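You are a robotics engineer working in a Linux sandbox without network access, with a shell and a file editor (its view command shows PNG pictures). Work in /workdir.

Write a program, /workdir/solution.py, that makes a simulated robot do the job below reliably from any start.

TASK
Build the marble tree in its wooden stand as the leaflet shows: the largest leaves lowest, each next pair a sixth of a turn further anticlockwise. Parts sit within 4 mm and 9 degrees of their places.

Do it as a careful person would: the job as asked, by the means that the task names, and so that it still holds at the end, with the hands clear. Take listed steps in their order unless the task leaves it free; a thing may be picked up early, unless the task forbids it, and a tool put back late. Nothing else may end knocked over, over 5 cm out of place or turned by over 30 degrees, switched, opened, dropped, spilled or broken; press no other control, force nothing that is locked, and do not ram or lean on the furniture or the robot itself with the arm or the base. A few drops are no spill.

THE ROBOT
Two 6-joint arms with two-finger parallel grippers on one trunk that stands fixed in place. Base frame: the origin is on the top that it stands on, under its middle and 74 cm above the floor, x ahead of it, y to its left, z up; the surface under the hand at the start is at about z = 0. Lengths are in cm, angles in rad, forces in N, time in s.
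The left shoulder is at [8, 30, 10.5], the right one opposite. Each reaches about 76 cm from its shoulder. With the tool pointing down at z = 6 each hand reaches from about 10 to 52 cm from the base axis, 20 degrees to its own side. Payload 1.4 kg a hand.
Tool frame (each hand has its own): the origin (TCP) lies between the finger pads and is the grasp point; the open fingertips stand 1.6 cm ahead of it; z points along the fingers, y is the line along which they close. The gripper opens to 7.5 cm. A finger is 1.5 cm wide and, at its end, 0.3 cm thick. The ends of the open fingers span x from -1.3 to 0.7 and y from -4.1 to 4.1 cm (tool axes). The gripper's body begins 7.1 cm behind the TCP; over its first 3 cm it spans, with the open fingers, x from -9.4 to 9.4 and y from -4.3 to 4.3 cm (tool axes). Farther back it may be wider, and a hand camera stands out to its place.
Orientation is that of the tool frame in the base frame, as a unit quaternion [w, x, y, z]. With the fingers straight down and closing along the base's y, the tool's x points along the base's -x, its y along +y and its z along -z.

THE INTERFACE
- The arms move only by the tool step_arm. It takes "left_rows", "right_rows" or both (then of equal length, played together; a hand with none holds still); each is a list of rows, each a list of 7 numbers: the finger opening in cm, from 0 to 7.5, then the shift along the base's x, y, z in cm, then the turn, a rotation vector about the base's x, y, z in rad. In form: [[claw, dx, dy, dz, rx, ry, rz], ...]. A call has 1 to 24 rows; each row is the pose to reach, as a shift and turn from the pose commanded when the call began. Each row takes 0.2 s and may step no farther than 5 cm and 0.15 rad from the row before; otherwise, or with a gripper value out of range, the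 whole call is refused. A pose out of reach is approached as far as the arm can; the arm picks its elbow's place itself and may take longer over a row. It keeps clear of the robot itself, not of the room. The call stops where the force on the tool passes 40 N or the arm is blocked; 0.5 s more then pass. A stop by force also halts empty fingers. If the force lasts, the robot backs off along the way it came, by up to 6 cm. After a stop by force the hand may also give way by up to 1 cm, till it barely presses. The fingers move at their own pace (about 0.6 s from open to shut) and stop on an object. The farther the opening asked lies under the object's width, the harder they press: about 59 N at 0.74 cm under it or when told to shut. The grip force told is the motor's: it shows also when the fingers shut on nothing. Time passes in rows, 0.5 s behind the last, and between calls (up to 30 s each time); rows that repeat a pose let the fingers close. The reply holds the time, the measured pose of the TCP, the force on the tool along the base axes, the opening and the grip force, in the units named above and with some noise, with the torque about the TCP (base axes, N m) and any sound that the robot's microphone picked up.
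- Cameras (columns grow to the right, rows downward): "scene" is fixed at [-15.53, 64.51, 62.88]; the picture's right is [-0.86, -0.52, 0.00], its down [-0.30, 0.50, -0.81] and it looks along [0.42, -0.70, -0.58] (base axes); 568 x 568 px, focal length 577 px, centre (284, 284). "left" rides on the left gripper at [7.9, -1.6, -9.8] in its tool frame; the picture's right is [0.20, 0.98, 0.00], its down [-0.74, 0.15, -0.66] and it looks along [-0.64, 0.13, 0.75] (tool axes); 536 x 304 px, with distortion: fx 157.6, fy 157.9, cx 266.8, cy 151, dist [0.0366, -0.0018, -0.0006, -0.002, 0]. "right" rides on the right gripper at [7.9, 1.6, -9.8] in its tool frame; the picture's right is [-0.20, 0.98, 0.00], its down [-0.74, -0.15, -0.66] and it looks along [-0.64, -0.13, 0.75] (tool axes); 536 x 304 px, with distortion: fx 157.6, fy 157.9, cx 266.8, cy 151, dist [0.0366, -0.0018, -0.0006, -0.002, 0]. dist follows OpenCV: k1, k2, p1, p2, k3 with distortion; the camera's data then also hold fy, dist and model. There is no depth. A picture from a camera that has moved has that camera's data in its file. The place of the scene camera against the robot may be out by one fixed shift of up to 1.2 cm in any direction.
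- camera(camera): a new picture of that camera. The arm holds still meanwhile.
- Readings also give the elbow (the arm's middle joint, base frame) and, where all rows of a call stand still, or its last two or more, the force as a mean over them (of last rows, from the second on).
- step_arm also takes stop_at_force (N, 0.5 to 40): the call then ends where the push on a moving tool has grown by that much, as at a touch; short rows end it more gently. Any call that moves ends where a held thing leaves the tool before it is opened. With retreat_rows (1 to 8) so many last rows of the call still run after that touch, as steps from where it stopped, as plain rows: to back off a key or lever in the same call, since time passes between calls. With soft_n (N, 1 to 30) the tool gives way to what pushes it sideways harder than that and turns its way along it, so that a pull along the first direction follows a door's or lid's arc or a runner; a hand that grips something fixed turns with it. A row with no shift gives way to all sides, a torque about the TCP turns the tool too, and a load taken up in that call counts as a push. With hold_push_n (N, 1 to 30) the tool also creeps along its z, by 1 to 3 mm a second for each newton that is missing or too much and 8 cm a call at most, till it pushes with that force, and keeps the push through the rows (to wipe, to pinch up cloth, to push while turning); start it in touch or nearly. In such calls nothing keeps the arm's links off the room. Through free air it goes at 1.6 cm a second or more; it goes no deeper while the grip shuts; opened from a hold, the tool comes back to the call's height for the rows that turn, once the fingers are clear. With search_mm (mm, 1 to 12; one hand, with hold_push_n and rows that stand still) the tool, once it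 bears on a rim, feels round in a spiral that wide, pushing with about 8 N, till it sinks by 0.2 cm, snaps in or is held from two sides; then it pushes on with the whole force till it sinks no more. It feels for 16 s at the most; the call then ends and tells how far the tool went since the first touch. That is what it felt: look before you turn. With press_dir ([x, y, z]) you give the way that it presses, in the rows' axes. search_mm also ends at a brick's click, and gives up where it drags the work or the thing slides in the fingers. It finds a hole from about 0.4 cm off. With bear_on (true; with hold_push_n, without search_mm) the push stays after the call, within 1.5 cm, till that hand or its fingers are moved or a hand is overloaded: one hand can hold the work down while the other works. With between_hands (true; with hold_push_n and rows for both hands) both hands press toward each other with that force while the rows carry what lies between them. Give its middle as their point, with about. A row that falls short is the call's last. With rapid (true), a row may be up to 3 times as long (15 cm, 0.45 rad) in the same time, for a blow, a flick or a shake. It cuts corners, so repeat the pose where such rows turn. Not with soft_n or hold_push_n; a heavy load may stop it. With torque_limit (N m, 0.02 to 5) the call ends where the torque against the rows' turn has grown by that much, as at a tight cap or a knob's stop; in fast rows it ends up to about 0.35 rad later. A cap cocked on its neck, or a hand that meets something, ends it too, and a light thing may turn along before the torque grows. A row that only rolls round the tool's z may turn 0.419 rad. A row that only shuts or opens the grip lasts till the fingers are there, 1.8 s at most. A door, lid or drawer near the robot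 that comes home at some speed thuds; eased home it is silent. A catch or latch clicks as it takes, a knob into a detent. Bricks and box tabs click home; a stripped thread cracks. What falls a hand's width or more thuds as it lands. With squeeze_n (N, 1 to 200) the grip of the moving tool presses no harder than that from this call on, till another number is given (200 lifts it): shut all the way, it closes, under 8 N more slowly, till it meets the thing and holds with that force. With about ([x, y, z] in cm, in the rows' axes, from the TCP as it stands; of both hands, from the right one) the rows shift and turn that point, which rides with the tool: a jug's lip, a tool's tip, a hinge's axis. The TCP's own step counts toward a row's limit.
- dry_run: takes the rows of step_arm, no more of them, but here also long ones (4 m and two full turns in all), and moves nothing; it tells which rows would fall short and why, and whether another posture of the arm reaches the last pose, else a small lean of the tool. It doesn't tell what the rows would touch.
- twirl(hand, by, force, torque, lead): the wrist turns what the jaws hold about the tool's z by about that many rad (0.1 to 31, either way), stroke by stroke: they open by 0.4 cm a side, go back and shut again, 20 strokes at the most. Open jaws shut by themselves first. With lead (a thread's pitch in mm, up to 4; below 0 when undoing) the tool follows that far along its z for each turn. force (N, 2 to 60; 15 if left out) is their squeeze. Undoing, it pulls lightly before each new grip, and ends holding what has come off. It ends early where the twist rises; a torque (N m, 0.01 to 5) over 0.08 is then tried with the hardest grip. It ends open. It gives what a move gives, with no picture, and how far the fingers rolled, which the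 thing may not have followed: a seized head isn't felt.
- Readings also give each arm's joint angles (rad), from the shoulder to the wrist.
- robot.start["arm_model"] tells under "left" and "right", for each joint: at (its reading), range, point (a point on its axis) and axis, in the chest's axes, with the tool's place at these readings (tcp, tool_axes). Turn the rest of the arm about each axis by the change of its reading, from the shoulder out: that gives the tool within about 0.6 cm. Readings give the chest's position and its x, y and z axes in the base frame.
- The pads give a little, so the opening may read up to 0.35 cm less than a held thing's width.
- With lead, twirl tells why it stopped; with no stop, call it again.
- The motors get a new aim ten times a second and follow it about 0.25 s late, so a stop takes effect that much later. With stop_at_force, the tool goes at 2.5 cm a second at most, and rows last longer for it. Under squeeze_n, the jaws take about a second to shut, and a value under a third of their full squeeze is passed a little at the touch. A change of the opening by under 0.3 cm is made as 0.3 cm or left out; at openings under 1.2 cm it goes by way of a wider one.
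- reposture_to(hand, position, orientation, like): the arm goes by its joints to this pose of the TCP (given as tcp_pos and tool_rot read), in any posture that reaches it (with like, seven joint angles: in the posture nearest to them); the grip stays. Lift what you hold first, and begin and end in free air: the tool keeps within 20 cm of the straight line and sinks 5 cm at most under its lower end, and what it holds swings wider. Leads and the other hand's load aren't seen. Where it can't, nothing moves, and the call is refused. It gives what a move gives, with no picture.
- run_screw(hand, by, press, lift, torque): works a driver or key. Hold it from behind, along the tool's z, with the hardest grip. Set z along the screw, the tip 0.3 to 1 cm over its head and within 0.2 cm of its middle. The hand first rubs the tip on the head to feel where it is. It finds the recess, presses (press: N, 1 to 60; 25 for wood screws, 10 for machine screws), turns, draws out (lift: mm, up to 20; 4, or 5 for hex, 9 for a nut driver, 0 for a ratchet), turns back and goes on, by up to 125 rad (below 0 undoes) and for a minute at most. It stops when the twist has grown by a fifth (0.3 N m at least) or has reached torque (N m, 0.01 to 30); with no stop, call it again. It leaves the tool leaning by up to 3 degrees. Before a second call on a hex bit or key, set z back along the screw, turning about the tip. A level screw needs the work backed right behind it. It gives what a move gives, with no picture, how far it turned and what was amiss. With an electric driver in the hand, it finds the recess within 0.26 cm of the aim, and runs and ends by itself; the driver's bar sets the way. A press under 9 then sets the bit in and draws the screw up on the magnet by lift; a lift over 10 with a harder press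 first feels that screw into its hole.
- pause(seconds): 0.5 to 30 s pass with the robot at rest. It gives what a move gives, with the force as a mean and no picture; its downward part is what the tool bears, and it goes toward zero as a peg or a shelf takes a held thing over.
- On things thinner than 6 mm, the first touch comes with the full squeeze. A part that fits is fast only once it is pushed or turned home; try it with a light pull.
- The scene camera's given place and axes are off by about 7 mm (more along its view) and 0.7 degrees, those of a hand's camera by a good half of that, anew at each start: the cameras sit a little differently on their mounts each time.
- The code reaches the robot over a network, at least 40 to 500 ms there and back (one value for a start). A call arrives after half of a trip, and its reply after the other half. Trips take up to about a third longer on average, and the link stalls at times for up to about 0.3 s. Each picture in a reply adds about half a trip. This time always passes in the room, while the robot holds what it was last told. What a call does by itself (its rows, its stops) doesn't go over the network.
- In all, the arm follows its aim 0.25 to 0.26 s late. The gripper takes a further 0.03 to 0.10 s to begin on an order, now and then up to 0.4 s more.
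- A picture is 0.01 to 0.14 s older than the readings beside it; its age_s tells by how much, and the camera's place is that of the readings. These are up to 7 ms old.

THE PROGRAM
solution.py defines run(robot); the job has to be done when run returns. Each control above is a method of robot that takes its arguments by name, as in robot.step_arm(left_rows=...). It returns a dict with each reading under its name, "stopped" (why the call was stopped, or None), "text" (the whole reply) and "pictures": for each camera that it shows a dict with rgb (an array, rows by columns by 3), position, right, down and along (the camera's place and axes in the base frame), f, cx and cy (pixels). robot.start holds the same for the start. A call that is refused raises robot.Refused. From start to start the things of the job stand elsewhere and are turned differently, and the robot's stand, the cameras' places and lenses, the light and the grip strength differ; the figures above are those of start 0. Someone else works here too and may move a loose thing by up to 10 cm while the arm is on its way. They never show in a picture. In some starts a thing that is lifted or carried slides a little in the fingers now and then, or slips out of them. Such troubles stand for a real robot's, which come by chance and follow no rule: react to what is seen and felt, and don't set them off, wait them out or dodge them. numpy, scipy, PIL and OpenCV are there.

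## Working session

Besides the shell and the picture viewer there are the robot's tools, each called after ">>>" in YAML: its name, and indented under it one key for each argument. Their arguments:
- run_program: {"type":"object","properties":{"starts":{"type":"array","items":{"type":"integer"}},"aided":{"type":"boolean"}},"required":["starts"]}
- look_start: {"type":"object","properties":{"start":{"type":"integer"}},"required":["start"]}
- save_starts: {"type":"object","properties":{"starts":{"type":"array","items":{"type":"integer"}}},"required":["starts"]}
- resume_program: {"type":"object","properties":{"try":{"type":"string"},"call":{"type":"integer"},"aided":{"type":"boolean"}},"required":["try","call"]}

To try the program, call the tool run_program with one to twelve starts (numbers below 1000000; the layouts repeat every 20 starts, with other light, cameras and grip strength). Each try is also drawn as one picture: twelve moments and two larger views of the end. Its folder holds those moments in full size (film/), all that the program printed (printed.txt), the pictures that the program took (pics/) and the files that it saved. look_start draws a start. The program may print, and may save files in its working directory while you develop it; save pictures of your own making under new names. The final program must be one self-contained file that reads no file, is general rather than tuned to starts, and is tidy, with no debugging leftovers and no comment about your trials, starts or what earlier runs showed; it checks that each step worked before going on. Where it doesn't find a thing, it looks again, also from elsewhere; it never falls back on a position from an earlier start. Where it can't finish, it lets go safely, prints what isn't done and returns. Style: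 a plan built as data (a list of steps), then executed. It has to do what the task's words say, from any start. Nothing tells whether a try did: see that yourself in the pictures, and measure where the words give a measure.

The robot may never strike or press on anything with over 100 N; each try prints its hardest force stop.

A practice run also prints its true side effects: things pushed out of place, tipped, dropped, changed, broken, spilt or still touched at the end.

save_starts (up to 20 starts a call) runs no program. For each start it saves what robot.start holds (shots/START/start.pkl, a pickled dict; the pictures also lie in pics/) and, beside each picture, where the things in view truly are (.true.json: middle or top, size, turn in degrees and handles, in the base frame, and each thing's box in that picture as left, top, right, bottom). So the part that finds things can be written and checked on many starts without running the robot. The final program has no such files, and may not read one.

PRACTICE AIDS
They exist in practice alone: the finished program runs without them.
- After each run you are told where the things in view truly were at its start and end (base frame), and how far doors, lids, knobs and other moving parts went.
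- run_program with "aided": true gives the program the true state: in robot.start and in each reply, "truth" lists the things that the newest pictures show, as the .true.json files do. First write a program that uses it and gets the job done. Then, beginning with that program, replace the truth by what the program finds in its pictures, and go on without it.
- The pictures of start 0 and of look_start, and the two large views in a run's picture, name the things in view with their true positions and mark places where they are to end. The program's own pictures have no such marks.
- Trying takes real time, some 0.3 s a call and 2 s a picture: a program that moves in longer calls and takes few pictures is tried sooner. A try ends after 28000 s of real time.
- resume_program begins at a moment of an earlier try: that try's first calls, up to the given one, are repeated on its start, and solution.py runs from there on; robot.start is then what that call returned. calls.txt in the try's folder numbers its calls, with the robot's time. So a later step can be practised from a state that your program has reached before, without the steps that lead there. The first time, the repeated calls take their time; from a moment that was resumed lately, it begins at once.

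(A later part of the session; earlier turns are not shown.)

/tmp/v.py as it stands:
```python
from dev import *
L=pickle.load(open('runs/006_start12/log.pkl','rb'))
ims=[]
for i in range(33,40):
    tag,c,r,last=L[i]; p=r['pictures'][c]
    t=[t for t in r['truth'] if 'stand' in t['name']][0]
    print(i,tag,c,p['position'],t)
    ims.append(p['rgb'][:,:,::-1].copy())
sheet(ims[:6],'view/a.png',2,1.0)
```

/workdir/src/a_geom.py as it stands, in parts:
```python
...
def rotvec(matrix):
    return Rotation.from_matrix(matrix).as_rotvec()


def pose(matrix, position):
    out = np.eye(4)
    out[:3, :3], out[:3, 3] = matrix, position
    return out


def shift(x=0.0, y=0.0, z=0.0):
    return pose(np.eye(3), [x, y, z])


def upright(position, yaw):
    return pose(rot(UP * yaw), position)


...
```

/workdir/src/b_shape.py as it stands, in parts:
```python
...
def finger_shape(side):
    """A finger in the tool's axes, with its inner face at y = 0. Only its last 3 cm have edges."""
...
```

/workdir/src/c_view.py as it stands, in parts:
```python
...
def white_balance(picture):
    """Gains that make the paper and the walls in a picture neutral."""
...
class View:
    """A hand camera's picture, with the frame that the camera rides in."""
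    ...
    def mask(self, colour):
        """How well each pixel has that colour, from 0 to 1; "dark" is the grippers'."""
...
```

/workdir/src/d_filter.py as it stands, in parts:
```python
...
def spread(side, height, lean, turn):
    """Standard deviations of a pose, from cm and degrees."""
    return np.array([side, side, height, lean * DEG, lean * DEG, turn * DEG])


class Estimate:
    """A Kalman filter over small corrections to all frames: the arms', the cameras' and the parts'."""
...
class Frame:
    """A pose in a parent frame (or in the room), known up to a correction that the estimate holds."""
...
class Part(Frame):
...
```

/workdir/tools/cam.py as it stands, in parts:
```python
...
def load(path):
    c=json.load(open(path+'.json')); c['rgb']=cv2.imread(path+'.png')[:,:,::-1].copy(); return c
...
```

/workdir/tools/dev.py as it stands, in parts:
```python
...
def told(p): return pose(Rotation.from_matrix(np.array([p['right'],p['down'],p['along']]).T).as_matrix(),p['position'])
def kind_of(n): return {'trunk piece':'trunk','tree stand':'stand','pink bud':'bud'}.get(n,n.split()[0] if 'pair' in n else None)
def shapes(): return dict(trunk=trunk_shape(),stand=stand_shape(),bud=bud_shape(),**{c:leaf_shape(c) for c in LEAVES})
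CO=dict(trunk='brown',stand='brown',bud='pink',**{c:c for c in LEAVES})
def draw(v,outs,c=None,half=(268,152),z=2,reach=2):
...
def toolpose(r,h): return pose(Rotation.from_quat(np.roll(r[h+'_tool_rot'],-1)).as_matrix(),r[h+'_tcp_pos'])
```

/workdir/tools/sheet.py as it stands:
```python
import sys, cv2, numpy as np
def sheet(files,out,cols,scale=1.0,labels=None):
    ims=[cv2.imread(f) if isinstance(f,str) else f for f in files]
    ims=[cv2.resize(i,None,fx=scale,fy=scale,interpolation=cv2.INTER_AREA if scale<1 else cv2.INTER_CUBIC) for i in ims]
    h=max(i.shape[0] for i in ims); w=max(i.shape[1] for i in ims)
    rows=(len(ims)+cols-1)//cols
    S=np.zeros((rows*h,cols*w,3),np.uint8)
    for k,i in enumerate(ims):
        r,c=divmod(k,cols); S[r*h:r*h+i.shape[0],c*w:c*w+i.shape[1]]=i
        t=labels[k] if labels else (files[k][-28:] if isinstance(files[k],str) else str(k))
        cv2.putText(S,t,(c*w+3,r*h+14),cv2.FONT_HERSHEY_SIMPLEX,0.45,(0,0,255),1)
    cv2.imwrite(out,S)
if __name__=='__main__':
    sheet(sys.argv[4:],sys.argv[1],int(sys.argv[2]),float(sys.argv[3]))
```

```bash
cd /workdir && cat src/c_view.py src/d_filter.py src/e_kin.py
```

```text
# ---------------------------------------------------------------- pictures

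def ramp(values, middle, width):
    return np.clip((values - middle) / width + 0.5, 0, 1)


def white_balance(picture):
    """Gains that make the paper and the walls in a picture neutral."""
    rgb = cv2.GaussianBlur(picture["rgb"].astype(np.float32), (0, 0), 1).reshape(-1, 3)
    pale = rgb[(rgb.min(1) > 0.76 * rgb.max(1)) & (rgb.max(1) > 110) & (rgb.max(1) < 250)]
    if len(pale) < 500:
        return np.ones(3)
    return np.clip([1, 1, 0.96] / np.median(pale / pale[:, 1:2], axis=0), 0.88, 1.14)


class View:
    """A hand camera's picture, with the frame that the camera rides in."""

    def __init__(self, picture, camera, gains):
        self.image = cv2.GaussianBlur((picture["rgb"] * gains).astype(np.float32), (0, 0), 0.6)
        self.hsv = cv2.cvtColor(self.image, cv2.COLOR_RGB2HSV)
        self.focal = np.array([picture["f"], picture.get("fy", picture["f"])])
        self.centre = np.array([picture["cx"], picture["cy"]])
        self.distortion = np.array(picture.get("dist", np.zeros(5)), float)
        self.camera, self.masks = camera, {}

    def mask(self, colour):
        """How well each pixel has that colour, from 0 to 1; "dark" is the grippers'."""
        if colour not in self.masks:
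            hue, saturation, value = cv2.split(self.hsv)
            if colour == "dark":
                mask = ramp(-saturation * value, -40, 20) * ramp(-value, -105, 30)
            else:
                middle, tolerance, least, most = COLOURS[colour]
                mask = (ramp(-np.abs(wrap(hue - middle, 360)), -tolerance, 0.6 * tolerance)
                        * ramp(saturation, least, 0.14) * ramp(-saturation, -most, 0.14)
                        * ramp(saturation * value, 12, 8))
            self.masks[colour] = mask.astype(np.float32)
        return self.masks[colour]

    def project(self, points):
        local = apply(inv(self.camera.pose()), points)
        x, y = np.moveaxis(local[..., :2] / np.maximum(local[..., 2:], 1e-3), -1, 0)
        k1, k2, p1, p2, k3 = self.distortion
        r2 = np.minimum(x * x + y * y, 6)
        gain = 1 + r2 * (k1 + r2 * (k2 + r2 * k3))
        bent = np.stack([x * gain + 2 * p1 * x * y + p2 * (r2 + 2 * x * x),
                         y * gain + p1 * (r2 + 2 * y * y) + 2 * p2 * x * y], -1)
        return bent * self.focal + self.centre

    def rays(self, pixels):
        flat = (np.asarray(pixels, float).reshape(-1, 1, 2) - self.centre) / self.focal
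        flat = cv2.undistortPoints(flat, np.eye(3), self.distortion)[:, 0]
        return np.c_[flat, np.ones(len(flat))] @ self.camera.pose()[:3, :3].T

    def on_level(self, pixels, height):
        eye, rays = self.camera.pose()[:3, 3], self.rays(pixels)
        return eye + rays * (height - eye[2]) / np.minimum(rays[:, 2:], -1e-3)

    def inside(self, pixels, margin=3):
        size = np.array(self.image.shape[1::-1])
        return ((pixels > margin) & (pixels < size - 1 - margin)).all(-1)


def sample(image, pixels):
    grid = pixels.astype(np.float32).reshape(len(pixels), -1, 2)
    values = cv2.remap(image, grid, None, cv2.INTER_LINEAR, borderMode=cv2.BORDER_REPLICATE)
    return values.reshape(pixels.shape[:-1] + image.shape[2:])


class Outline:
    """The edges of one part that one view should show, and where the picture has them."""

    def __init__(self, view, part, others=()):
        self.view, self.part = view, part
        shape, place, eye = part.shape, part.pose(), view.camera.pose()[:3, 3]
        local_eye = apply(inv(place), eye)
        sight = unit(local_eye - shape.points)
        front1, front2 = (sight * shape.face1).sum(1) > 0, (sight * shape.face2).sum(1) > 0
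        shown = np.choose(shape.kinds, [front1 | front2, front1 != front2, front1 & front2])
        index = np.flatnonzero(shown & view.inside(view.project(apply(place, shape.points))))
        index = index[~shape.hides(local_eye, shape.points[index])]
        across = unit(np.cross(shape.tangents[index], sight[index]))
        across *= np.where((across * (shape.face1 + shape.face2)[index]).sum(1) < 0, -1, 1)[:, None]
        points = apply(place, shape.points[index])
        beside = apply(place, shape.points[index] + 0.15 * across)
        border = (front1 != front2)[index] & ~shape.hides(local_eye, apply(inv(place), beside), 3)
        free = np.ones(len(index), bool)
        for other in others:
            back = inv(other.pose())
            if other is not part and len(points) and other.may_hide(eye, place[:3, 3], shape.reach):
                swell = 0.12 if other.colour == "dark" != part.colour else -0.02
                for probe in (points, beside):
                    free &= ~other.shape.hides(apply(back, eye), apply(back, probe), swell=swell)
                if other.colour == part.colour:
                    border &= ~other.shape.hides(apply(back, eye), apply(back, beside), 3)
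        index, points, beside = index[free], points[free], beside[free]
        self.local, self.border, self.colours = shape.points[index], border[free], shape.colours[index]
        pixels = view.project(points)
        along = (view.project(points + 0.01 * shape.tangents[index] @ place[:3, :3].T) - pixels) / 0.01
        self.spans = np.minimum(np.linalg.norm(along, axis=1) * shape.lengths[index], 4)
        self.normals = unit(along)[:, ::-1] * [1, -1]
        self.normals *= np.where(((view.project(beside) - pixels) * self.normals).sum(1) < 0, -1, 1)[:, None]

    def __len__(self):
        return len(self.local)

    def pixels(self):
        return self.view.project(apply(self.part.pose(), self.local))

    def own_colour(self, pixels):
        values = np.zeros(pixels.shape[:-1], np.float32)
        for colour in set(self.colours):
            chosen = self.colours == colour
            values[chosen] = sample(self.view.mask(colour), pixels[chosen])
        return values

    def best_shift(self, radius):
        """The shift in pixels that lays the border best onto the picture, and how well, from 0 to 1."""
        steps = np.arange(-radius, radius + 1, 1 + radius // 16)
        shifts = np.stack(np.meshgrid(steps, steps), -1).reshape(-1, 2)
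        pixels = self.pixels()[:, None] + shifts
        normals = self.normals[:, None]
        inner, outer = self.own_colour(pixels - 1.5 * normals), self.own_colour(pixels + 1.5 * normals)
        contrast = np.linalg.norm(sample(self.view.image, pixels + normals)
                                  - sample(self.view.image, pixels - normals), axis=2)
        merit = inner * (0.3 + 0.35 * (1 - outer) + 0.35 * contrast / (contrast + 25))
        weights = self.spans * self.border
        scores = weights @ merit / max(weights.sum(), 1e-6)
        best = np.argmax(scores - 0.05 * (shifts ** 2).sum(1) / radius ** 2)
        return shifts[best], scores[best]

    def match(self, reach):
        """For each edge point: how far outward the picture has it (pixels), and how surely."""
        steps = np.arange(-reach - 2, reach + 2.01, 0.5)
        pixels = self.pixels()[:, None] + steps[:, None] * self.normals[:, None]
        sideways = self.normals[:, None, ::-1] * [0.7, -0.7]
        profile = sum(sample(self.view.image, pixels + k * sideways) for k in (-1, 0, 1)) / 3
        own = self.own_colour(pixels)
        change = profile[:, 4:-2] - profile[:, 2:-4]
        slope = np.linalg.norm(change, axis=2)
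        inner, outer = own[:, :-6], own[:, 6:]
        gate = inner * np.where(self.border[:, None], 1 - 0.85 * outer, outer * (reach <= 2))
        wood = self.colours == "wood"
        gate[wood] = inner[wood] * (change[wood].sum(2) < 0)
        steps = steps[3:-3]
        peaks = (slope[:, 1:-1] >= slope[:, :-2]) & (slope[:, 1:-1] > slope[:, 2:])
        merit = peaks * (np.sqrt(slope) * gate * np.exp(-(steps / reach) ** 2))[:, 1:-1]
        rows, best = np.arange(len(merit)), merit.argmax(1) + 1
        before, top, after = (slope[rows, best + k] for k in (-1, 0, 1))
        offsets = steps[best] + np.clip(0.25 * (before - after) / np.minimum(before - 2 * top + after, -1e-6), -0.25, 0.25)
        trust = (merit.max(1) > 0) * gate[rows, best] * top ** 2 / (top ** 2 + 10 ** 2)
        return offsets, trust

    def agreement(self):
        """Length of border (pixels) that the picture confirms, and length that it should show."""
        if not len(self):
            return np.zeros(2)
        offsets, trust = self.match(2)
        weights = self.spans * self.border
        return np.array([weights @ ((np.abs(offsets) < 1.2) & (trust > 0.2)), weights.sum()])


# ---------------------------------------------------------------- what is known of places

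def spread(side, height, lean, turn):
    """Standard deviations of a pose, from cm and degrees."""
    return np.array([side, side, height, lean * DEG, lean * DEG, turn * DEG])


class Estimate:
    """A Kalman filter over small corrections to all frames: the arms', the cameras' and the parts'."""

    def __init__(self):
        self.mean, self.covariance = np.zeros(0), np.zeros((0, 0))

    def add(self, deviations):
        index = np.arange(len(deviations)) + len(self.mean)
        self.mean = np.r_[self.mean, np.zeros(len(index))]
        self.covariance = np.pad(self.covariance, (0, len(index)))
        self.fade(index, 0, deviations)
        return index

    def fade(self, index, keep, deviations):
        """Keep that share of some corrections and add fresh doubt to them."""
        self.mean[index] *= keep
        self.covariance[index] *= keep
        self.covariance[:, index] *= keep
        self.covariance[index, index] += np.square(deviations)

    def save(self):
        return self.mean.copy(), self.covariance.copy()

    def restore(self, saved):
        self.mean, self.covariance = saved[0].copy(), saved[1].copy()

    def slopes(self, view, part, points, directions):
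        """How points of a part move along given directions in the picture with each correction."""
        pixels = view.project(points)
        pull = np.stack([((view.project(points + 1e-3 * axis) - pixels) * directions).sum(1) / 1e-3
                         for axis in np.eye(3)], 1)
        slopes = np.zeros((len(points), len(self.mean)))
        for sign, frame in ((1, part), (-1, view.camera)):
            while frame is not None:
                place = frame.pose()
                axes = place[:3, :3]
                local = np.c_[pull @ axes, np.cross(points - place[:3, 3], pull) @ axes]
                slopes[:, frame.index] += sign * local @ frame.basis
                frame = frame.parent
        return slopes

    def fit(self, views, parts, scenery=(), search=8):
        """Correct all frames so that the parts' edges lie where the views show them."""
        prior, weight = self.mean.copy(), np.linalg.inv(self.covariance)
        scenery = list(parts) + [part for part in scenery if part not in parts]

        def outlines():
            found = [Outline(view, part, scenery) for view in views for part in parts]
            return [outline for outline in found if outline.spans @ outline.border > 12]

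        def solve(terms):
            matrix, vector = weight.copy(), weight @ (prior - self.mean)
            for slopes, misses, weights in terms:
                matrix += slopes.T @ (slopes * weights[:, None])
                vector += slopes.T @ (weights * misses)
            self.mean = self.mean + np.linalg.solve(matrix, vector)
            return matrix

        if search:
            terms = []
            for outline in outlines():
                offset, score = outline.best_shift(search)
                middle = apply(outline.part.pose(), np.tile(outline.local.mean(0), (2, 1)))
                terms.append((self.slopes(outline.view, outline.part, middle, np.eye(2)), offset,
                              np.full(2, 0.5 * ramp(score, 0.4, 0.3))))
            solve(terms)
        for reaches in ((6, 4, 3), (3, 2, 2, 1.5, 1.5))[0 if search else 1:]:
            seen = outlines()
            for reach in reaches:
                terms = []
                for outline in seen:
                    offsets, trust = outline.match(reach)
                    points = apply(outline.part.pose(), outline.local)
                    weights = trust * outline.spans / (1 + (offsets / (0.35 * reach)) ** 2) / max(reach, 2)
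                    terms.append((self.slopes(outline.view, outline.part, points, outline.normals), offsets, weights))
                matrix = solve(terms)
        self.covariance = np.linalg.inv(matrix)
        self.seen = seen
        return {part: sum((o.agreement() for o in seen if o.part is part), np.zeros(2)) for part in parts}


class Frame:
    """A pose in a parent frame (or in the room), known up to a correction that the estimate holds."""

    def __init__(self, estimate, parent, base, deviations):
        self.estimate, self.parent, self.base = estimate, parent, base
        self.index, self.basis = estimate.add(deviations), np.eye(6)

    def local(self):
        return self.base @ twisted(self.basis @ self.estimate.mean[self.index])

    def pose(self):
        return self.local() if self.parent is None else self.parent.pose() @ self.local()

    def put(self, place, deviations, parent=None):
        """Start afresh from this pose in the room."""
        self.parent, self.base = parent, place if parent is None else inv(parent.pose()) @ place
        self.estimate.fade(self.index, 0, deviations)

    def loosen(self, deviations):
        self.estimate.fade(self.index, 1, deviations)


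class Part(Frame):
    def __init__(self, estimate, name, shape, colour):
        super().__init__(estimate, None, np.eye(4), np.ones(6))
        self.name, self.shape, self.colour = name, shape, colour


    def may_hide(self, eye, middle, radius):
        """Whether the part comes near the line of sight to a ball."""
        sight, own = unit(middle - eye), self.pose()[:3, 3] - eye
        reach = 11 if self.colour == "dark" else self.shape.reach
        return np.linalg.norm(own - max(own @ sight, 0) * sight) < radius + reach


# ---------------------------------------------------------------- the arms' kinematics

def about(axis, angle):
    out, i, j = np.eye(4), (axis + 1) % 3, (axis + 2) % 3
    out[i, i] = out[j, j] = np.cos(angle)
    out[j, i], out[i, j] = np.sin(angle), -np.sin(angle)
    return out


def aimed(position, heading, tilt):
    """The tool pointing down, then tilted forward, and facing that way."""
    return shift(*position) @ about(2, heading) @ about(1, np.pi - tilt)


class Kinematics:
    """A turning base, three pitch joints, a sideways wrist joint and a roll joint."""
    AXES = (2, 1, 1, 1, 0, 2)

    def __init__(self, model, chest):
        joints = [0, 1, 3, 4, 5, 6]
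        points, mirror = np.array(model["point"])[joints] + chest, np.sign(model["axis"][0][2])
        signs, middles = np.array([mirror, 1, 1, 1, mirror, mirror]), np.array([0, 0, 0, 0, np.pi / 2, 0])
        readings = signs * (np.array(model["at"])[joints] - middles)
        self.low, self.high = np.sort(signs * (np.array(model["range"])[joints].T - middles), axis=0)
        self.base = points[0] * [1, 1, 0]
        shoulder, elbow, wrist = apply(about(2, -readings[0]), points[1:4] - self.base)
        upper, fore, axes = elbow - shoulder, wrist - elbow, np.array(model["tool_axes"]).T
        bend = np.arctan2(fore[0], fore[2]) - readings[1:3].sum()
        drop = mirror * (points[4] - points[3]) @ np.cross(model["axis"][5], model["axis"][4])
        self.zeros = np.array([0, 0, bend, -bend, 0, 0])
        self.links = [self.base, shoulder * [1, 0, 1], np.linalg.norm(upper) * UP, np.linalg.norm(fore) * UP,
                      drop * UP, np.zeros(3)]
        self.tool = np.zeros(3)
        self.tool = (model["tcp"] + chest - self.chain(readings)[-1][:3, 3]) @ axes

    def chain(self, angles):
        """The frames of the six joints and of the tool."""
        frames = [np.eye(4)]
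        for link, axis, angle in zip(self.links, self.AXES, angles + self.zeros):
            frames.append(frames[-1] @ shift(*link) @ about(axis, angle))
        return frames[1:] + [frames[-1] @ shift(*self.tool)]

    def angles(self, tool):
        """The joint angles for a pose of the tool, elbow up; None if it is too far."""
        wrist = apply(tool, -self.tool) - self.base
        turn = np.arctan2(wrist[1], wrist[0])
        m = about(2, -turn) @ tool
        pitch = np.arctan2(m[0, 2], m[2, 2]) % (2 * np.pi)
        upper, fore, drop = (link[2] for link in self.links[2:5])
        out = np.hypot(*wrist[:2]) - self.links[1][0] - drop * np.sin(pitch)
        height = wrist[2] - self.links[1][2] - drop * np.cos(pitch)
        cosine = (out ** 2 + height ** 2 - upper ** 2 - fore ** 2) / (2 * upper * fore)
        if abs(cosine) >= 1:
            return None
        elbow = np.arccos(cosine)
        shoulder = np.arctan2(out, height) - np.arctan2(fore * np.sin(elbow), upper + fore * cosine)
        return np.array([turn, shoulder, elbow, pitch - shoulder - elbow,
                         -np.arcsin(np.clip(m[1, 2], -1, 1)), np.arctan2(m[1, 0], m[1, 1])]) - self.zeros

    def margin(self, tool):
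        """How far the joints stay from their limits, and the elbow from being straight."""
        angles = self.angles(tool)
        if angles is None:
            return -1.0
        return min((angles - self.low).min(), (self.high - angles).min(), angles[2] + self.zeros[2] - 0.35)

    def twists(self, angles):
        """How each joint moves and turns the tool, in the tool's axes."""
        *joints, tool = self.chain(angles)
        axes = np.array([frame[:3, axis] for frame, axis in zip(joints, self.AXES)])
        levers = np.array([tool[:3, 3] - frame[:3, 3] for frame in joints])
        return np.c_[np.cross(axes, levers) @ tool[:3, :3], axes @ tool[:3, :3]].T
```

```bash
cd /workdir && cat tools/dev.py tools/t1.py tools/t2.py tools/bot2.py
```

```text
import sys,pickle,json,glob,time
sys.path.insert(0,'/workdir/tools')
from sheet import sheet
for _f in sorted(glob.glob('/workdir/src/[a-e]*.py'),key=lambda f:f.replace('a_geom','a0')): exec(compile(open(_f).read(),_f,'exec'))
np.set_printoptions(precision=2,suppress=True,linewidth=200)
def told(p): return pose(Rotation.from_matrix(np.array([p['right'],p['down'],p['along']]).T).as_matrix(),p['position'])
def kind_of(n): return {'trunk piece':'trunk','tree stand':'stand','pink bud':'bud'}.get(n,n.split()[0] if 'pair' in n else None)
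def shapes(): return dict(trunk=trunk_shape(),stand=stand_shape(),bud=bud_shape(),**{c:leaf_shape(c) for c in LEAVES})
CO=dict(trunk='brown',stand='brown',bud='pink',**{c:c for c in LEAVES})
def draw(v,outs,c=None,half=(268,152),z=2,reach=2):
    x0,y0=(0,0) if c is None else (int(c[0]-half[0]),int(c[1]-half[1]))
    M=np.array([[z,0,-x0*z],[0,z,-y0*z]],float)
    im=cv2.warpAffine(np.clip(v.image,0,255).astype(np.uint8)[:,:,::-1],M,(int(2*half[0]*z),int(2*half[1]*z)),flags=cv2.INTER_CUBIC)
    for o in outs:
        if o.view is not v or not len(o): continue
        off,tr=o.match(reach)
        for p,b,t,f in zip(o.pixels(),o.border,tr,off):
            cv2.circle(im,tuple(np.round((p-[x0,y0])*z).astype(int)),1 if z>2 else 0,((255,255,0) if b else (255,255,255)) if t>.2 and abs(f)<1.2 else (0,0,255),-1)
    return im
def toolpose(r,h): return pose(Rotation.from_quat(np.roll(r[h+'_tool_rot'],-1)).as_matrix(),r[h+'_tcp_pos'])
from dev import *
SH=shapes()
L=pickle.load(open('runs/006_start12/log.pkl','rb'))
ims=[];res=[]
for i in list(range(40)):
    tag,c,r,last=L[i]; p=r['pictures'][c]
    E=Estimate(); tool=pose(Rotation.from_quat(np.roll(last[c+'_tool_rot'],-1)).as_matrix(),last[c+'_tcp_pos'])
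    hand=Frame(E,None,tool,spread(.7,.7,3,3)); cam=Frame(E,hand,inv(tool)@told(p),np.full(6,1e-4))
    v=View(p,cam); parts=[]
    for t in r['truth']:
        k=kind_of(t['name'])
        if k and np.linalg.norm(np.array(t['centre'])-p['position'])<28:
            q=Part(E,k,SH[k],CO[k]); q.put(upright([*t['centre'][:2],t['foot_top_z'][0]],(t['yaw']+(90 if k=='stand' else 0))*DEG),spread(.03,.005,.02,.3 if k!='stand' else 5)); parts.append(q)
    t0=time.time(); ag=E.fit([v],parts,search=20); dt=time.time()-t0
    D=hand.pose()@inv(tool)
    print(i,tag,hand.pose()[:3,3]-tool[:3,3],rotvec(D[:3,:3])/DEG,' '.join(f'{q.name[:3]}{a[0]/max(a[1],1):.2f}' for q,a in ag.items() if a[1]>0),round(dt,2))
    res.append((c,tool,hand.pose(),last[c+'_joint angles'],E.covariance[:6,:6]))
    if i in (1,3,13,22,27,31,33,35,37): ims.append(draw(v,E.seen,(268,80),(150,80),2))
pickle.dump(res,open('res.pkl','wb'))
sheet(ims,'view/a.png',3)
from dev import *
ims=[]
F=[finger_shape(1),finger_shape(-1)]
for h in ('left','right'):
  out=[]
  for k in range(20):
    s=pickle.load(open(f'shots/{k}/start.pkl','rb')); p=s['pictures'][h]; M=inv(toolpose(s,h))@told(p)
    E=Estimate(); cam=Frame(E,None,M,spread(.3,.3,.4,.4)); v=View(p,cam,white_balance(p)); parts=[]
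    for f,sg in zip(F,(1,-1)):
        q=Part(E,'f',f,'dark'); q.put(shift(y=sg*3.75),np.full(6,1e-3)); parts.append(q)
    ag=E.fit([v],parts,search=12)
    d=cam.pose()[:3,3]-M[:3,3]; out.append(np.r_[d,E.mean[3:6]/DEG]); print(h,k,d,E.mean[3:6]/DEG,np.array([a[0]/max(a[1],1) for a in ag.values()]),np.sqrt(np.diag(E.covariance)[:3]))
    if k in (0,3,4,5,13,18): ims.append(draw(v,E.seen,(268,145),(70,40),3))
  out=np.array(out); print('mean',out.mean(0),'sd',out.std(0))
sheet(ims,'view/a.png',3)
import numpy as np, pickle
from scipy.spatial.transform import Rotation as Rot
np.set_printoptions(precision=2,suppress=True,linewidth=200)
DOWN=np.array([[-1.,0,0],[0,1,0],[0,0,-1]])
def Rz(a): return Rot.from_rotvec([0,0,a]).as_matrix()
def Ry(a): return Rot.from_rotvec([0,a,0]).as_matrix()
def Rx(a): return Rot.from_rotvec([a,0,0]).as_matrix()
def q2m(q): return Rot.from_quat([q[1],q[2],q[3],q[0]]).as_matrix()
def wrap(a,p=2*np.pi): return (a+p/2)%p-p/2
D=np.pi/180
class Bot:
    def __init__(s,robot):
        s.r=robot; s.last=robot.start; s.claw={h:s.last[h+'_grip_width'] for h in ('left','right')}; s.log=[]
        s.claw={h:min(7.5,c) for h,c in s.claw.items()}
        s.cmd={h:s.pose(h) for h in ('left','right')}
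    def pose(s,h): return np.array(s.last[h+'_tcp_pos']),q2m(s.last[h+'_tool_rot'])
    def path(s,h,P,claw=None,**kw):
        if claw is not None: s.claw[h]=claw
        while P:
            Q,P=P[:24],P[24:]
            pc,Rc=s.cmd[h]
            rows=[[s.claw[h],*map(float,p-pc),*map(float,Rot.from_matrix(R@Rc.T).as_rotvec())] for p,R in Q]
            s.last=s.r.step_arm(**{h+'_rows':rows},**kw); s.cmd[h]=Q[-1]
            if s.last['stopped']:
                print('STOP',s.last['stopped']); s.cmd[h]=s.pose(h); break
        return s.last
    def line(s,h,p,R=None,v=4.,w=.13,frm=None):
        pc,Rc=frm or s.cmd[h]; R=Rc if R is None else R; p=np.array(p,float)
        dr=Rot.from_matrix(R@Rc.T).as_rotvec()
        n=int(max(1,np.ceil(np.linalg.norm(p-pc)/v-1e-6),np.ceil(np.linalg.norm(dr)/w)))
        return [(pc+(p-pc)*(k+1)/n,Rot.from_rotvec(dr*(k+1)/n).as_matrix()@Rc) for k in range(n)]
    def go(s,h,p,R=None,v=4.,claw=None,hold=0,**kw):
        P=s.line(h,p,R,v); return s.path(h,P+[P[-1]]*hold,claw,**kw)
    def grip(s,h,claw,**kw):
        s.path(h,[s.cmd[h]]*2,claw,**kw); print('grip',s.last[h+'_grip_width'],s.last[h+'_gripper_force'])
    def diag(s,h,p,R,A):
        s.path(h,s.line(h,p+A@[0,1,2.5],R)+[(p+A@np.array(d),R) for d in ([0,1,2.5],[0,.5,2],[0,0,1.5],[0,0,1],[0,0,.5],[0,0,0])])
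    def pic(s,c,tag=''):
        r=s.r.camera(camera=c); s.log.append((tag,c,r,s.last)); s.truth=r.get('truth'); return r
    def near(s,name,p):
        T=[t for t in s.truth if name in t['name']]
        return min(T,key=lambda t:np.linalg.norm(np.array(t['centre'])-p))
    def save(s): pickle.dump(s.log,open('log.pkl','wb'))
def brief(t): return t['name'],t['centre'],t['yaw'],t['tilt'],t['foot_top_z']
```

View /workdir/start0/pics/000_scene.png

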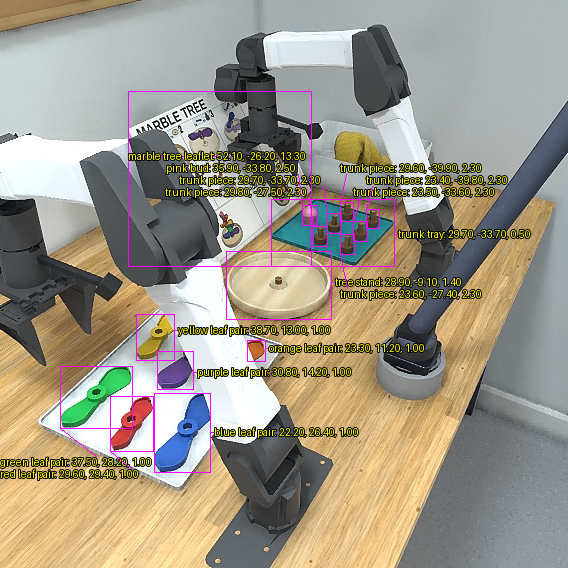

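View /workdir/start0/pics/000_left.png

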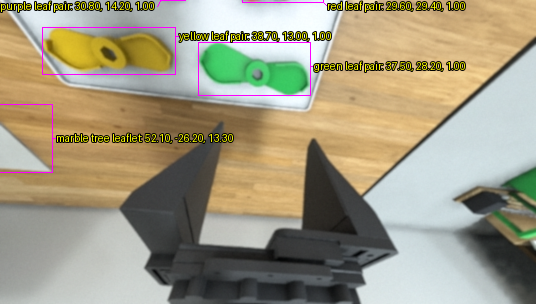

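```bash
cd /workdir && cat tools/sheet.py tools/v.py; ls runs/*; cat shots/0/pics/000_scene.true.json | head -c 2500; python3 - <<'E'
import pickle
L=pickle.load(open('runs/006_start12/log.pkl','rb'))
print(len(L)); print([ (t,c) for t,c,_,_ in L])
E
```

```text
import sys, cv2, numpy as np
def sheet(files,out,cols,scale=1.0,labels=None):
    ims=[cv2.imread(f) if isinstance(f,str) else f for f in files]
    ims=[cv2.resize(i,None,fx=scale,fy=scale,interpolation=cv2.INTER_AREA if scale<1 else cv2.INTER_CUBIC) for i in ims]
    h=max(i.shape[0] for i in ims); w=max(i.shape[1] for i in ims)
    rows=(len(ims)+cols-1)//cols
    S=np.zeros((rows*h,cols*w,3),np.uint8)
    for k,i in enumerate(ims):
        r,c=divmod(k,cols); S[r*h:r*h+i.shape[0],c*w:c*w+i.shape[1]]=i
        t=labels[k] if labels else (files[k][-28:] if isinstance(files[k],str) else str(k))
        cv2.putText(S,t,(c*w+3,r*h+14),cv2.FONT_HERSHEY_SIMPLEX,0.45,(0,0,255),1)
    cv2.imwrite(out,S)
if __name__=='__main__':
    sheet(sys.argv[4:],sys.argv[1],int(sys.argv[2]),float(sys.argv[3]))
from dev import *
ims=[]
for k in range(20):
    s=pickle.load(open(f'shots/{k}/start.pkl','rb')); row=''
    for h in ('left','right'):
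        rgb=cv2.GaussianBlur(s['pictures'][h]['rgb'].astype(np.float32),(0,0),1); H=cv2.cvtColor(rgb,cv2.COLOR_RGB2HSV)
        m=(abs(H[...,0]-34)<12)&(H[...,1]>.3)&(H[...,2]>110); w=(H[...,1]<.22)&(H[...,2]>130)
        g=rgb[255:295,214:320].mean((0,1))
        row+=f' | {h[0]} table {np.median(H[m],0)} {m.mean():.2f} white {np.median(rgb[w]/rgb[w][:,1:2],0)[[0,2]]} grip {g.round()}'
    print(k,row)
    ims.append(s['pictures']['right']['rgb'][:200,100:500,::-1].copy())
sheet(ims,'view/a.png',5,.56)
runs/002_start1:
pics

runs/003_start0:
calls.txt
film
film.png
log.pkl
pics
printed.txt
solution.py

runs/004_start0:
calls.txt
film
film.png
log.pkl
pics
printed.txt
solution.py

runs/005_start0:
calls.txt
film
film.png
log.pkl
pics
printed.txt
solution.py

runs/005_start7:
calls.txt
film
film.png
log.pkl
pics
printed.txt
solution.py

runs/006_start12:
calls.txt
film
film.png
log.pkl
pics
printed.txt
solution.py

runs/007_start1:
calls.txt
film
film.png
pics
printed.txt
solution.py

runs/008_start0:
calls.txt
film
film.png
log.pkl
pics
printed.txt
solution.py

runs/009_start0:
calls.txt
film
film.png
log.pkl
pics
printed.txt
solution.py

runs/010_start0:
calls.txt
film
film.png
log.pkl
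pics
printed.txt
solution.py

runs/011_start12:
calls.txt
film
film.png
log.pkl
pics
printed.txt
solution.py
{"time_s": 0.0, "things": [{"name": "tree stand", "centre": [28.9, -9.1, 1.4], "size": [19.0, 19.3, 2.7], "yaw": -83.0, "tilt": 0, "foot_top_z": [0.0, 2.7], "box": [226, 251, 331, 319]}, {"name": "trunk piece", "centre": [23.6, -27.4, 2.3], "size": [2.8, 2.8, 3.7], "yaw": -86.0, "tilt": 0, "foot_top_z": [0.4, 4.1], "box": [340, 234, 354, 254]}, {"name": "purple leaf pair", "centre": [30.8, 14.2, 1.0], "size": [15.4, 4.7, 1.2], "yaw": -88.0, "tilt": 0, "foot_top_z": [0.4, 1.6], "box": [157, 351, 193, 389]}, {"name": "trunk piece", "centre": [23.5, -33.6, 2.3], "size": [2.8, 2.8, 3.7], "yaw": -105.0, "tilt": 0, "foot_top_z": [0.4, 4.1], "box": [353, 221, 367, 241]}, {"name": "blue leaf pair", "centre": [22.2, 26.4, 1.0], "size": [14.2, 4.4, 1.2], "yaw": -81.0, "tilt": 0, "foot_top_z": [0.4, 1.6], "box": [154, 393, 210, 472]}, {"name": "trunk piece", "centre": [23.4, -39.8, 2.3], "size": [2.8, 2.8, 3.7], "yaw": -69.0, "tilt": 0, "foot_top_z": [0.4, 4.1], "box": [366, 209, 379, 228]}, {"name": "green leaf pair", "centre": [37.5, 28.2, 1.0], "size": [13.0, 4.0, 1.2], "yaw": -90.0, "tilt": 0, "foot_top_z": [0.4, 1.6], "box": [60, 366, 132, 428]}, {"name": "trunk piece", "centre": [29.8, -27.5, 2.3], "size": [2.8, 2.8, 3.7], "yaw": -82.0, "tilt": 0, "foot_top_z": [0.4, 4.1], "box": [313, 226, 327, 246]}, {"name": "yellow leaf pair", "centre": [38.7, 13.0, 1.0], "size": [11.8, 3.6, 1.2], "yaw": -79.0, "tilt": 0, "foot_top_z": [0.4, 1.6], "box": [136, 314, 174, 360]}, {"name": "trunk piece", "centre": [29.7, -33.7, 2.3], "size": [2.8, 2.8, 3.7], "yaw": -97.0, "tilt": 0, "foot_top_z": [0.4, 4.1], "box": [327, 213, 341, 233]}, {"name": "orange leaf pair", "centre": [23.3, 11.2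, 1.0], "size": [10.6, 3.2, 1.2], "yaw": -92.0, "tilt": 0, "foot_top_z": [0.4, 1.6], "box": [247, 340, 265, 361]}, {"name": "trunk piece", "centre": [29.6, -39.9, 2.3], "size": [2.8, 2.8, 3.7], "yaw": -74.0, "tilt": 0, "foot_top_z": [0.4, 4.1], "box": [340, 202, 353, 221]}, {"name": "red leaf pair", "centre": [29.6, 29.4, 1.0], "size": [9.4, 2.8, 1.2], "yaw": -77.0, "tilt": 0, "foot_top_z": [0.4, 1.6], "box": [110, 396, 153, 451]}, {"name": "pink bud", "centre": [35.9, -33.8, 2.5], "size": [3.3, 3.3, 4.1], "yaw": -81.0, "tilt": 0, "foot_top_z": [0.4, 4.5], "box": [302, 205, 317, 225]}, {"name": "marble tree leaflet", "centre": [52.1, -26.2, 13.3], "size": [42.0, 19.3, 26.5], "yaw": -90.0, "tilt": 0, "foot_top_z": [0.0, 26.5], "box": [128, 91, 311, 266]}, {"name": "trunk tray", "centre": [29.7, -54
[('purple', 'left'), ('purple', 'left'), ('purple', 'left'), ('purple', 'left'), ('yellow', 'left'), ('yellow', 'left'), ('yellow', 'left'), ('yellow', 'left'), ('green', 'left'), ('green', 'left'), ('green', 'left'), ('green', 'left'), ('red', 'left'), ('red', 'left'), ('red', 'left'), ('red', 'left'), ('blue', 'left'), ('blue', 'left'), ('blue', 'left'), ('blue', 'left'), ('orange', 'left'), ('orange', 'left'), ('orange', 'left'), ('orange', 'left'), ('trunks', 'right'), ('trunks', 'right'), ('trunks', 'right'), ('trunks', 'right'), ('trunks', 'right'), ('trunks', 'right'), ('trunks', 'right'), ('trunks', 'right'), ('trunks', 'right'), ('stand', 'right'), ('stand', 'right'), ('stand', 'right'), ('stand', 'right'), ('stand', 'right'), ('stand', 'right'), ('stand', 'right'), ('fingers', 'left'), ('fingers7.5', 'left'), ('own7.5', 'right'), ('fingers4', 'left'), ('own4', 'right'), ('fingers2', 'left'), ('own2', 'right'), ('fingers0', 'left'), ('own0', 'right'), ('fingers', 'left'),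 ('fingers7.5', 'left'), ('fingers4', 'left'), ('fingers2', 'left'), ('fingers0', 'left')]
```

```bash
cd /workdir && cat > tools/t1.py <<'E'
from dev import *
SH=shapes(); F=[finger_shape(1),finger_shape(-1)]
run,k=sys.argv[1],int(sys.argv[2])
L=pickle.load(open(f'runs/{run}/log.pkl','rb'))
S=pickle.load(open(f'shots/{k}/start.pkl','rb'))
G={h:white_balance(S['pictures'][h]) for h in ('left','right')}
MO={}
for h in G:
    p=S['pictures'][h]; M=inv(toolpose(S,h))@told(p)
    E=Estimate(); cam=Frame(E,None,M,spread(.3,.3,.4,.4)); v=View(p,cam,G[h]); parts=[]
    for f,sg in zip(F,(1,-1)):
        q=Part(E,'f',f,'dark'); q.put(shift(y=sg*3.75),np.full(6,1e-3)); parts.append(q)
    E.fit([v],parts,search=12); MO[h]=cam.pose(); print(h,cam.pose()[:3,3]-M[:3,3])
ims=[];res=[]
for i in range(min(len(L),40)):
    tag,c,r,last=L[i]; p=r['pictures'][c]
    E=Estimate(); tool=toolpose(last,c)
    hand=Frame(E,None,tool,spread(.7,.7,3,3)); cam=Frame(E,hand,MO[c],np.full(6,1e-4))
    v=View(p,cam,G[c]); parts=[]
    for t in r['truth']:
        k=kind_of(t['name'])
        if k and np.linalg.norm(np.array(t['centre'])-p['position'])<28 and t['tilt']<5 and t['foot_top_z'][0]<.5:
            q=Part(E,k,SH[k],CO[k]); q.put(upright([*t['centre'][:2],t['foot_top_z'][0]],t['yaw']*DEG),spread(.03,.005,.02,.3)); parts.append(q)
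    if not parts: continue
    t0=time.time(); ag=E.fit([v],parts,search=20); dt=time.time()-t0
    D=hand.pose()@inv(tool)
    print(i,tag,hand.pose()[:3,3]-tool[:3,3],rotvec(D[:3,:3])/DEG,' '.join(f'{q.name[:3]}{a[0]/max(a[1],1):.2f}' for q,a in ag.items() if a[1]>0),round(dt,2))
    res.append((c,tool,hand.pose(),last[c+'_joint angles'],E.covariance[:6,:6]))
    if i in (1,3,13,22,27,31,33,35,37): ims.append(draw(v,E.seen,(268,80),(150,80),2))
pickle.dump(res,open('res.pkl','wb'))
sheet(ims,'view/a.png',3,.7)
E
python3 tools/t1.py 006_start12 12
```

```text
left [ 0.46 -0.06 -0.21]
right [-0.12  0.29  0.29]
0 purple [-0.18 -0.27  0.25] [-0.63 -2.64  0.28] sta0.51 pur0.96 blu0.79 gre0.74 yel0.82 red0.86 0.16
1 purple [-0.42 -0.39  0.47] [-1.07 -2.21  0.64] sta0.40 pur0.95 blu0.90 gre0.68 yel0.75 ora0.70 red0.94 0.2
2 purple [-0.36 -0.28  0.42] [-1.28 -2.43  0.39] pur0.91 gre0.88 yel0.81 ora0.89 0.11
3 purple [-0.32 -0.47  0.41] [-0.63 -2.41  0.33] sta0.33 pur0.93 blu0.94 gre0.85 yel0.77 ora0.11 red0.60 0.2
4 yellow [-0.15 -0.41  0.07] [-0.03 -2.24  0.29] sta0.30 pur1.00 gre0.91 yel0.60 red1.00 0.12
5 yellow [-0.43 -0.35  0.46] [-0.92 -2.38  0.44] sta0.53 pur0.91 gre0.96 yel0.84 red0.87 0.16
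6 yellow [-0.38 -0.15  0.55] [-2.16 -2.89 -0.05] pur0.90 yel0.69 0.06
7 yellow [-0.3  -0.54  0.38] [-0.58 -2.34  0.18] pur0.94 blu0.89 gre0.57 yel0.74 ora0.34 red0.98 0.16
8 green [-0.15 -0.2   0.27] [ 0.56 -2.73  0.23] gre0.94 yel0.75 0.05
9 green [-0.4  -0.07  0.59] [-0.11 -2.65  0.39] pur0.90 gre0.93 yel0.82 red0.83 0.11
10 green [-0.19  0.19  0.44] [-0.4  -2.53  0.55] pur0.95 blu0.72 gre0.98 yel0.16 ora0.74 red0.94 0.16
11 green [-0.19 -0.32  0.42] [-0.   -2.24  0.37] blu1.00 gre0.94 red0.85 0.09
12 red [-0.14 -0.13  0.3 ] [ 0.36 -2.76  0.13] pur0.92 gre0.92 yel0.79 red0.86 0.11
13 red [-0.36  0.03  0.5 ] [-0.18 -2.79  0.35] pur1.00 blu0.87 gre0.90 yel0.88 red0.94 0.14
14 red [-0.18  0.24  0.43] [-0.3  -2.7   0.57] pur0.49 blu0.88 gre0.94 ora0.96 red0.99 0.14
15 red [-0.21 -0.25  0.44] [-0.06 -2.69 -0.02] pur0.90 blu0.92 gre0.89 yel1.00 red0.91 0.11
16 blue [-0.14  0.02  0.23] [ 0.12 -3.01  0.53] pur1.00 blu0.89 gre0.63 yel0.98 ora0.64 red0.94 0.16
17 blue [-0.31 -0.07  0.44] [-0.26 -2.93  0.48] pur0.98 blu0.94 gre0.76 ora0.97 red0.95 0.14
18 blue [-0.31 -0.06  0.44] [-0.26 -2.93  0.47] pur0.99 blu0.94 gre0.76 ora0.97 red0.95 0.14
19 blue [-0.18 -0.23  0.38] [ 0.01 -2.86 -0.13] pur0.97 blu0.89 gre0.68 yel0.94 red0.93 0.13
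20 orange [-0.13 -0.4   0.05] [-0.23 -2.79  0.49] sta0.24 pur0.78 blu0.87 yel0.69 ora0.57 red0.94 0.17
21 orange [-0.64 -0.62  0.44] [-1.7  -2.06  0.45] pur0.80 blu0.96 ora0.89 0.08
22 orange [-0.48 -0.33  0.4 ] [-1.79 -2.21  0.36] pur0.92 blu1.00 gre1.00 yel0.89 ora0.82 0.13
23 orange [-0.35 -0.73  0.31] [-0.32 -2.21  0.65] sta0.25 pur0.94 blu0.46 yel0.44 ora0.78 0.13
24 trunks [-0.18  0.33  0.06] [ 2.25  0.81 -2.34] tru0.60 tru0.49 tru0.47 tru0.45 tru0.53 tru0.48 bud0.96 0.13
25 trunks [-0.23  0.05  0.25] [ 1.55 -0.07 -2.85] sta0.38 tru0.57 tru0.41 tru0.38 tru0.36 tru0.41 tru0.41 bud0.35 0.16
26 trunks [-0.03 -0.02  0.06] [ 6.28 -0.36 -2.23] tru0.68 tru0.18 tru0.33 tru0.31 tru0.12 bud0.88 0.1
27 trunks [-0.28  0.1  -0.42] [ 2.33  0.78 -1.65] sta0.33 tru0.23 tru0.38 tru0.39 tru0.37 tru0.17 tru0.36 bud0.94 0.16
28 trunks [-0.18  0.46 -0.02] [ 3.04  0.47 -2.26] tru0.39 tru0.44 tru0.53 tru0.43 tru0.41 tru0.35 bud0.56 0.13
29 trunks [-0.06  0.43 -0.24] [ 2.86  0.65 -1.69] tru0.59 tru0.42 tru0.40 tru0.25 tru0.38 tru0.43 bud0.79 0.13
30 trunks [-0.31  0.29 -0.11] [ 1.75  0.71 -1.01] tru0.21 tru0.88 tru0.17 bud0.86 0.08
31 trunks [-0.25  0.38 -0.52] [ 3.24  1.05 -0.32] tru0.24 tru0.59 tru0.36 bud0.86 0.08
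32 trunks [-0.17  0.5   0.16] [ 1.51  0.91 -2.63] tru0.16 tru0.34 tru0.22 tru0.19 tru0.46 bud0.87 0.11
33 stand [-0.03 -0.16  0.25] [-0.17  2.53 -0.54] sta0.52 tru0.04 tru0.00 tru0.04 tru0.04 0.1
34 stand [ 0.   -0.81  0.36] [ 0.64  2.01 -0.4 ] sta0.88 0.03
35 stand [ 0.04 -0.86  0.35] [-0.05  2.14 -3.55] sta0.82 yel0.31 ora0.21 0.06
36 stand [-0.2  -0.78 -0.32] [-0.3   3.46  0.68] sta0.50 0.03
37 stand [ 0.06 -0.92 -0.76] [ 1.19  3.49 -0.83] sta0.85 pur0.45 yel0.62 0.07
38 stand [-0.61  1.    0.09] [-2.18 -1.77 -0.18] sta0.23 0.04
39 stand [-0.26 -0.92 -0.06] [ 0.77  2.95 -0.08] sta0.95 0.03
```

View /workdir/view/a.png

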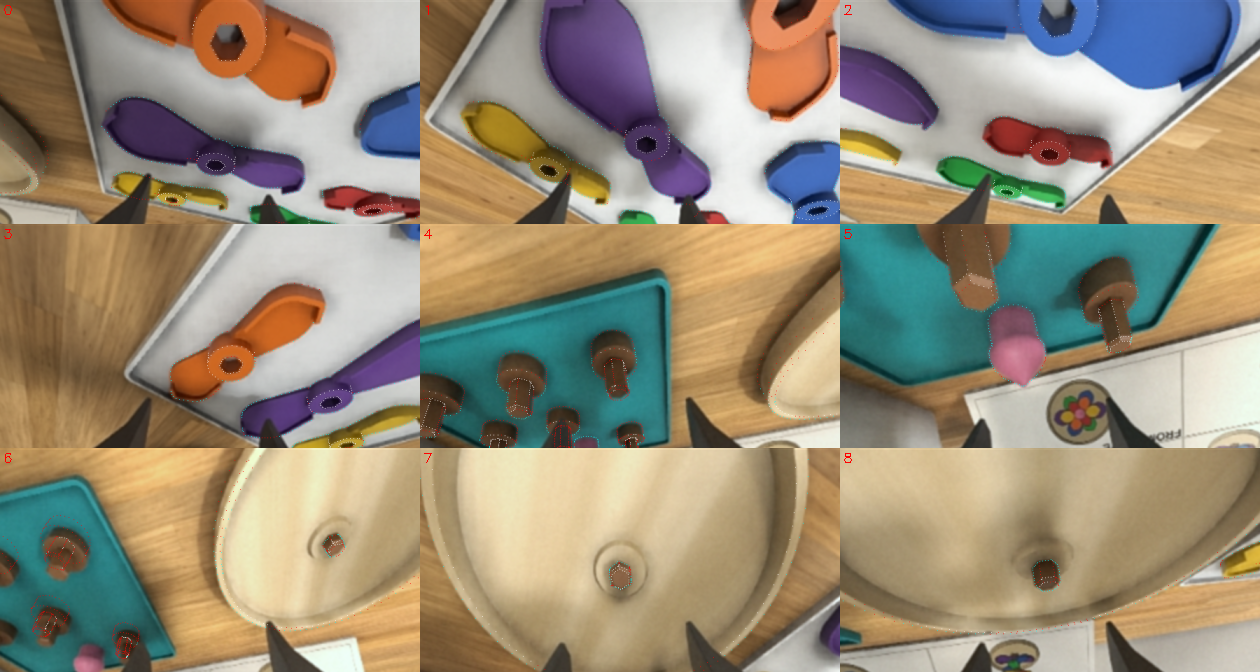

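```bash
cd /workdir && cat > tools/v.py <<'E'
from dev import *
L=pickle.load(open('runs/006_start12/log.pkl','rb'))
S=pickle.load(open(f'shots/12/start.pkl','rb'))
G=white_balance(S['pictures']['right']); print(G)
ims=[]
for i in (27,31):
    tag,c,r,last=L[i]; v=View(r['pictures'][c],None,G)
    crop=lambda a: cv2.resize(a[20:160,150:380],None,fx=2,fy=2,interpolation=cv2.INTER_NEAREST)
    g=lambda a: np.repeat(np.clip(a,0,255).astype(np.uint8)[...,None],3,2)
    ims+=[crop(np.clip(v.image,0,255).astype(np.uint8)[...,::-1]),crop(g(v.mask('brown')*255)),crop(g(v.hsv[...,1]*255))]
    m=(abs(v.hsv[20:160,150:380,0]-22)<14)
    print(np.percentile(v.hsv[20:160,150:380][m],[5,25,50,75,95],axis=0))
sheet(ims,'view/a.png',3,.9)
E
python3 tools/v.py; cat tools/colstat.py
```

```text
[0.94 1.   1.05]
[[ 27.86   0.44  65.57]
 [ 33.3    0.48 132.37]
 [ 34.41   0.5  179.65]
 [ 34.96   0.53 201.14]
 [ 35.6    0.56 224.33]]
[[ 25.72   0.17  71.1 ]
 [ 29.3    0.44 100.79]
 [ 31.1    0.5  128.55]
 [ 32.66   0.53 160.29]
 [ 35.16   0.56 201.66]]
import sys,glob,pickle,json; sys.path.insert(0,'tools')
import numpy as np, cv2
np.set_printoptions(precision=2,suppress=True,linewidth=200)
S={}
for s in range(20):
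  for c in ('left','right'):
    im=cv2.imread(f'shots/{s}/pics/000_{c}.png')[:,:,::-1].astype(float)
    g=im[255:295,215:325].reshape(-1,3); g=g.mean(0); wb=g/g.mean()
    T=json.load(open(f'shots/{s}/pics/000_{c}.true.json'))['things']
    out=f'{s} {c} grip {g.round()} '
    for t in T:
        if 'box' not in t: continue
        x0,y0,x1,y1=t['box']; n=t['name']
        if x0<0 or y0<0 or x1>536 or y1>140: continue
        px=im[y0:y1,x0:x1].reshape(-1,3)
        if len(px)<10: continue
        hsv=cv2.cvtColor((px/255).astype(np.float32)[None],cv2.COLOR_RGB2HSV)[0]
        H={'green':135,'yellow':55,'red':0,'pink':325,'trunk piece':22,'purple':270,'trunk tray':182,'tree':42}
        k=[k for k in H if n.startswith(k)]
        if not k: continue
        m=(np.abs((hsv[:,0]-H[k[0]]+180)%360-180)<18)&(hsv[:,1]>.2)
        if m.sum()<50: continue
        col=np.median(px[m],0); S.setdefault(k[0],[]).append(np.r_[col/col.sum(),(col/wb)/(col/wb).sum(),col.max()])
    if c=='left':
        col=np.median(im[125:150,225:305].reshape(-1,3),0); S.setdefault('table',[]).append(np.r_[col/col.sum(),(col/wb)/(col/wb).sum(),col.max()])
    if s<8: print(out)
np.set_printoptions(precision=3)
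for k,v in S.items(): v=np.array(v); print(k,len(v),v.mean(0),v.std(0))
```

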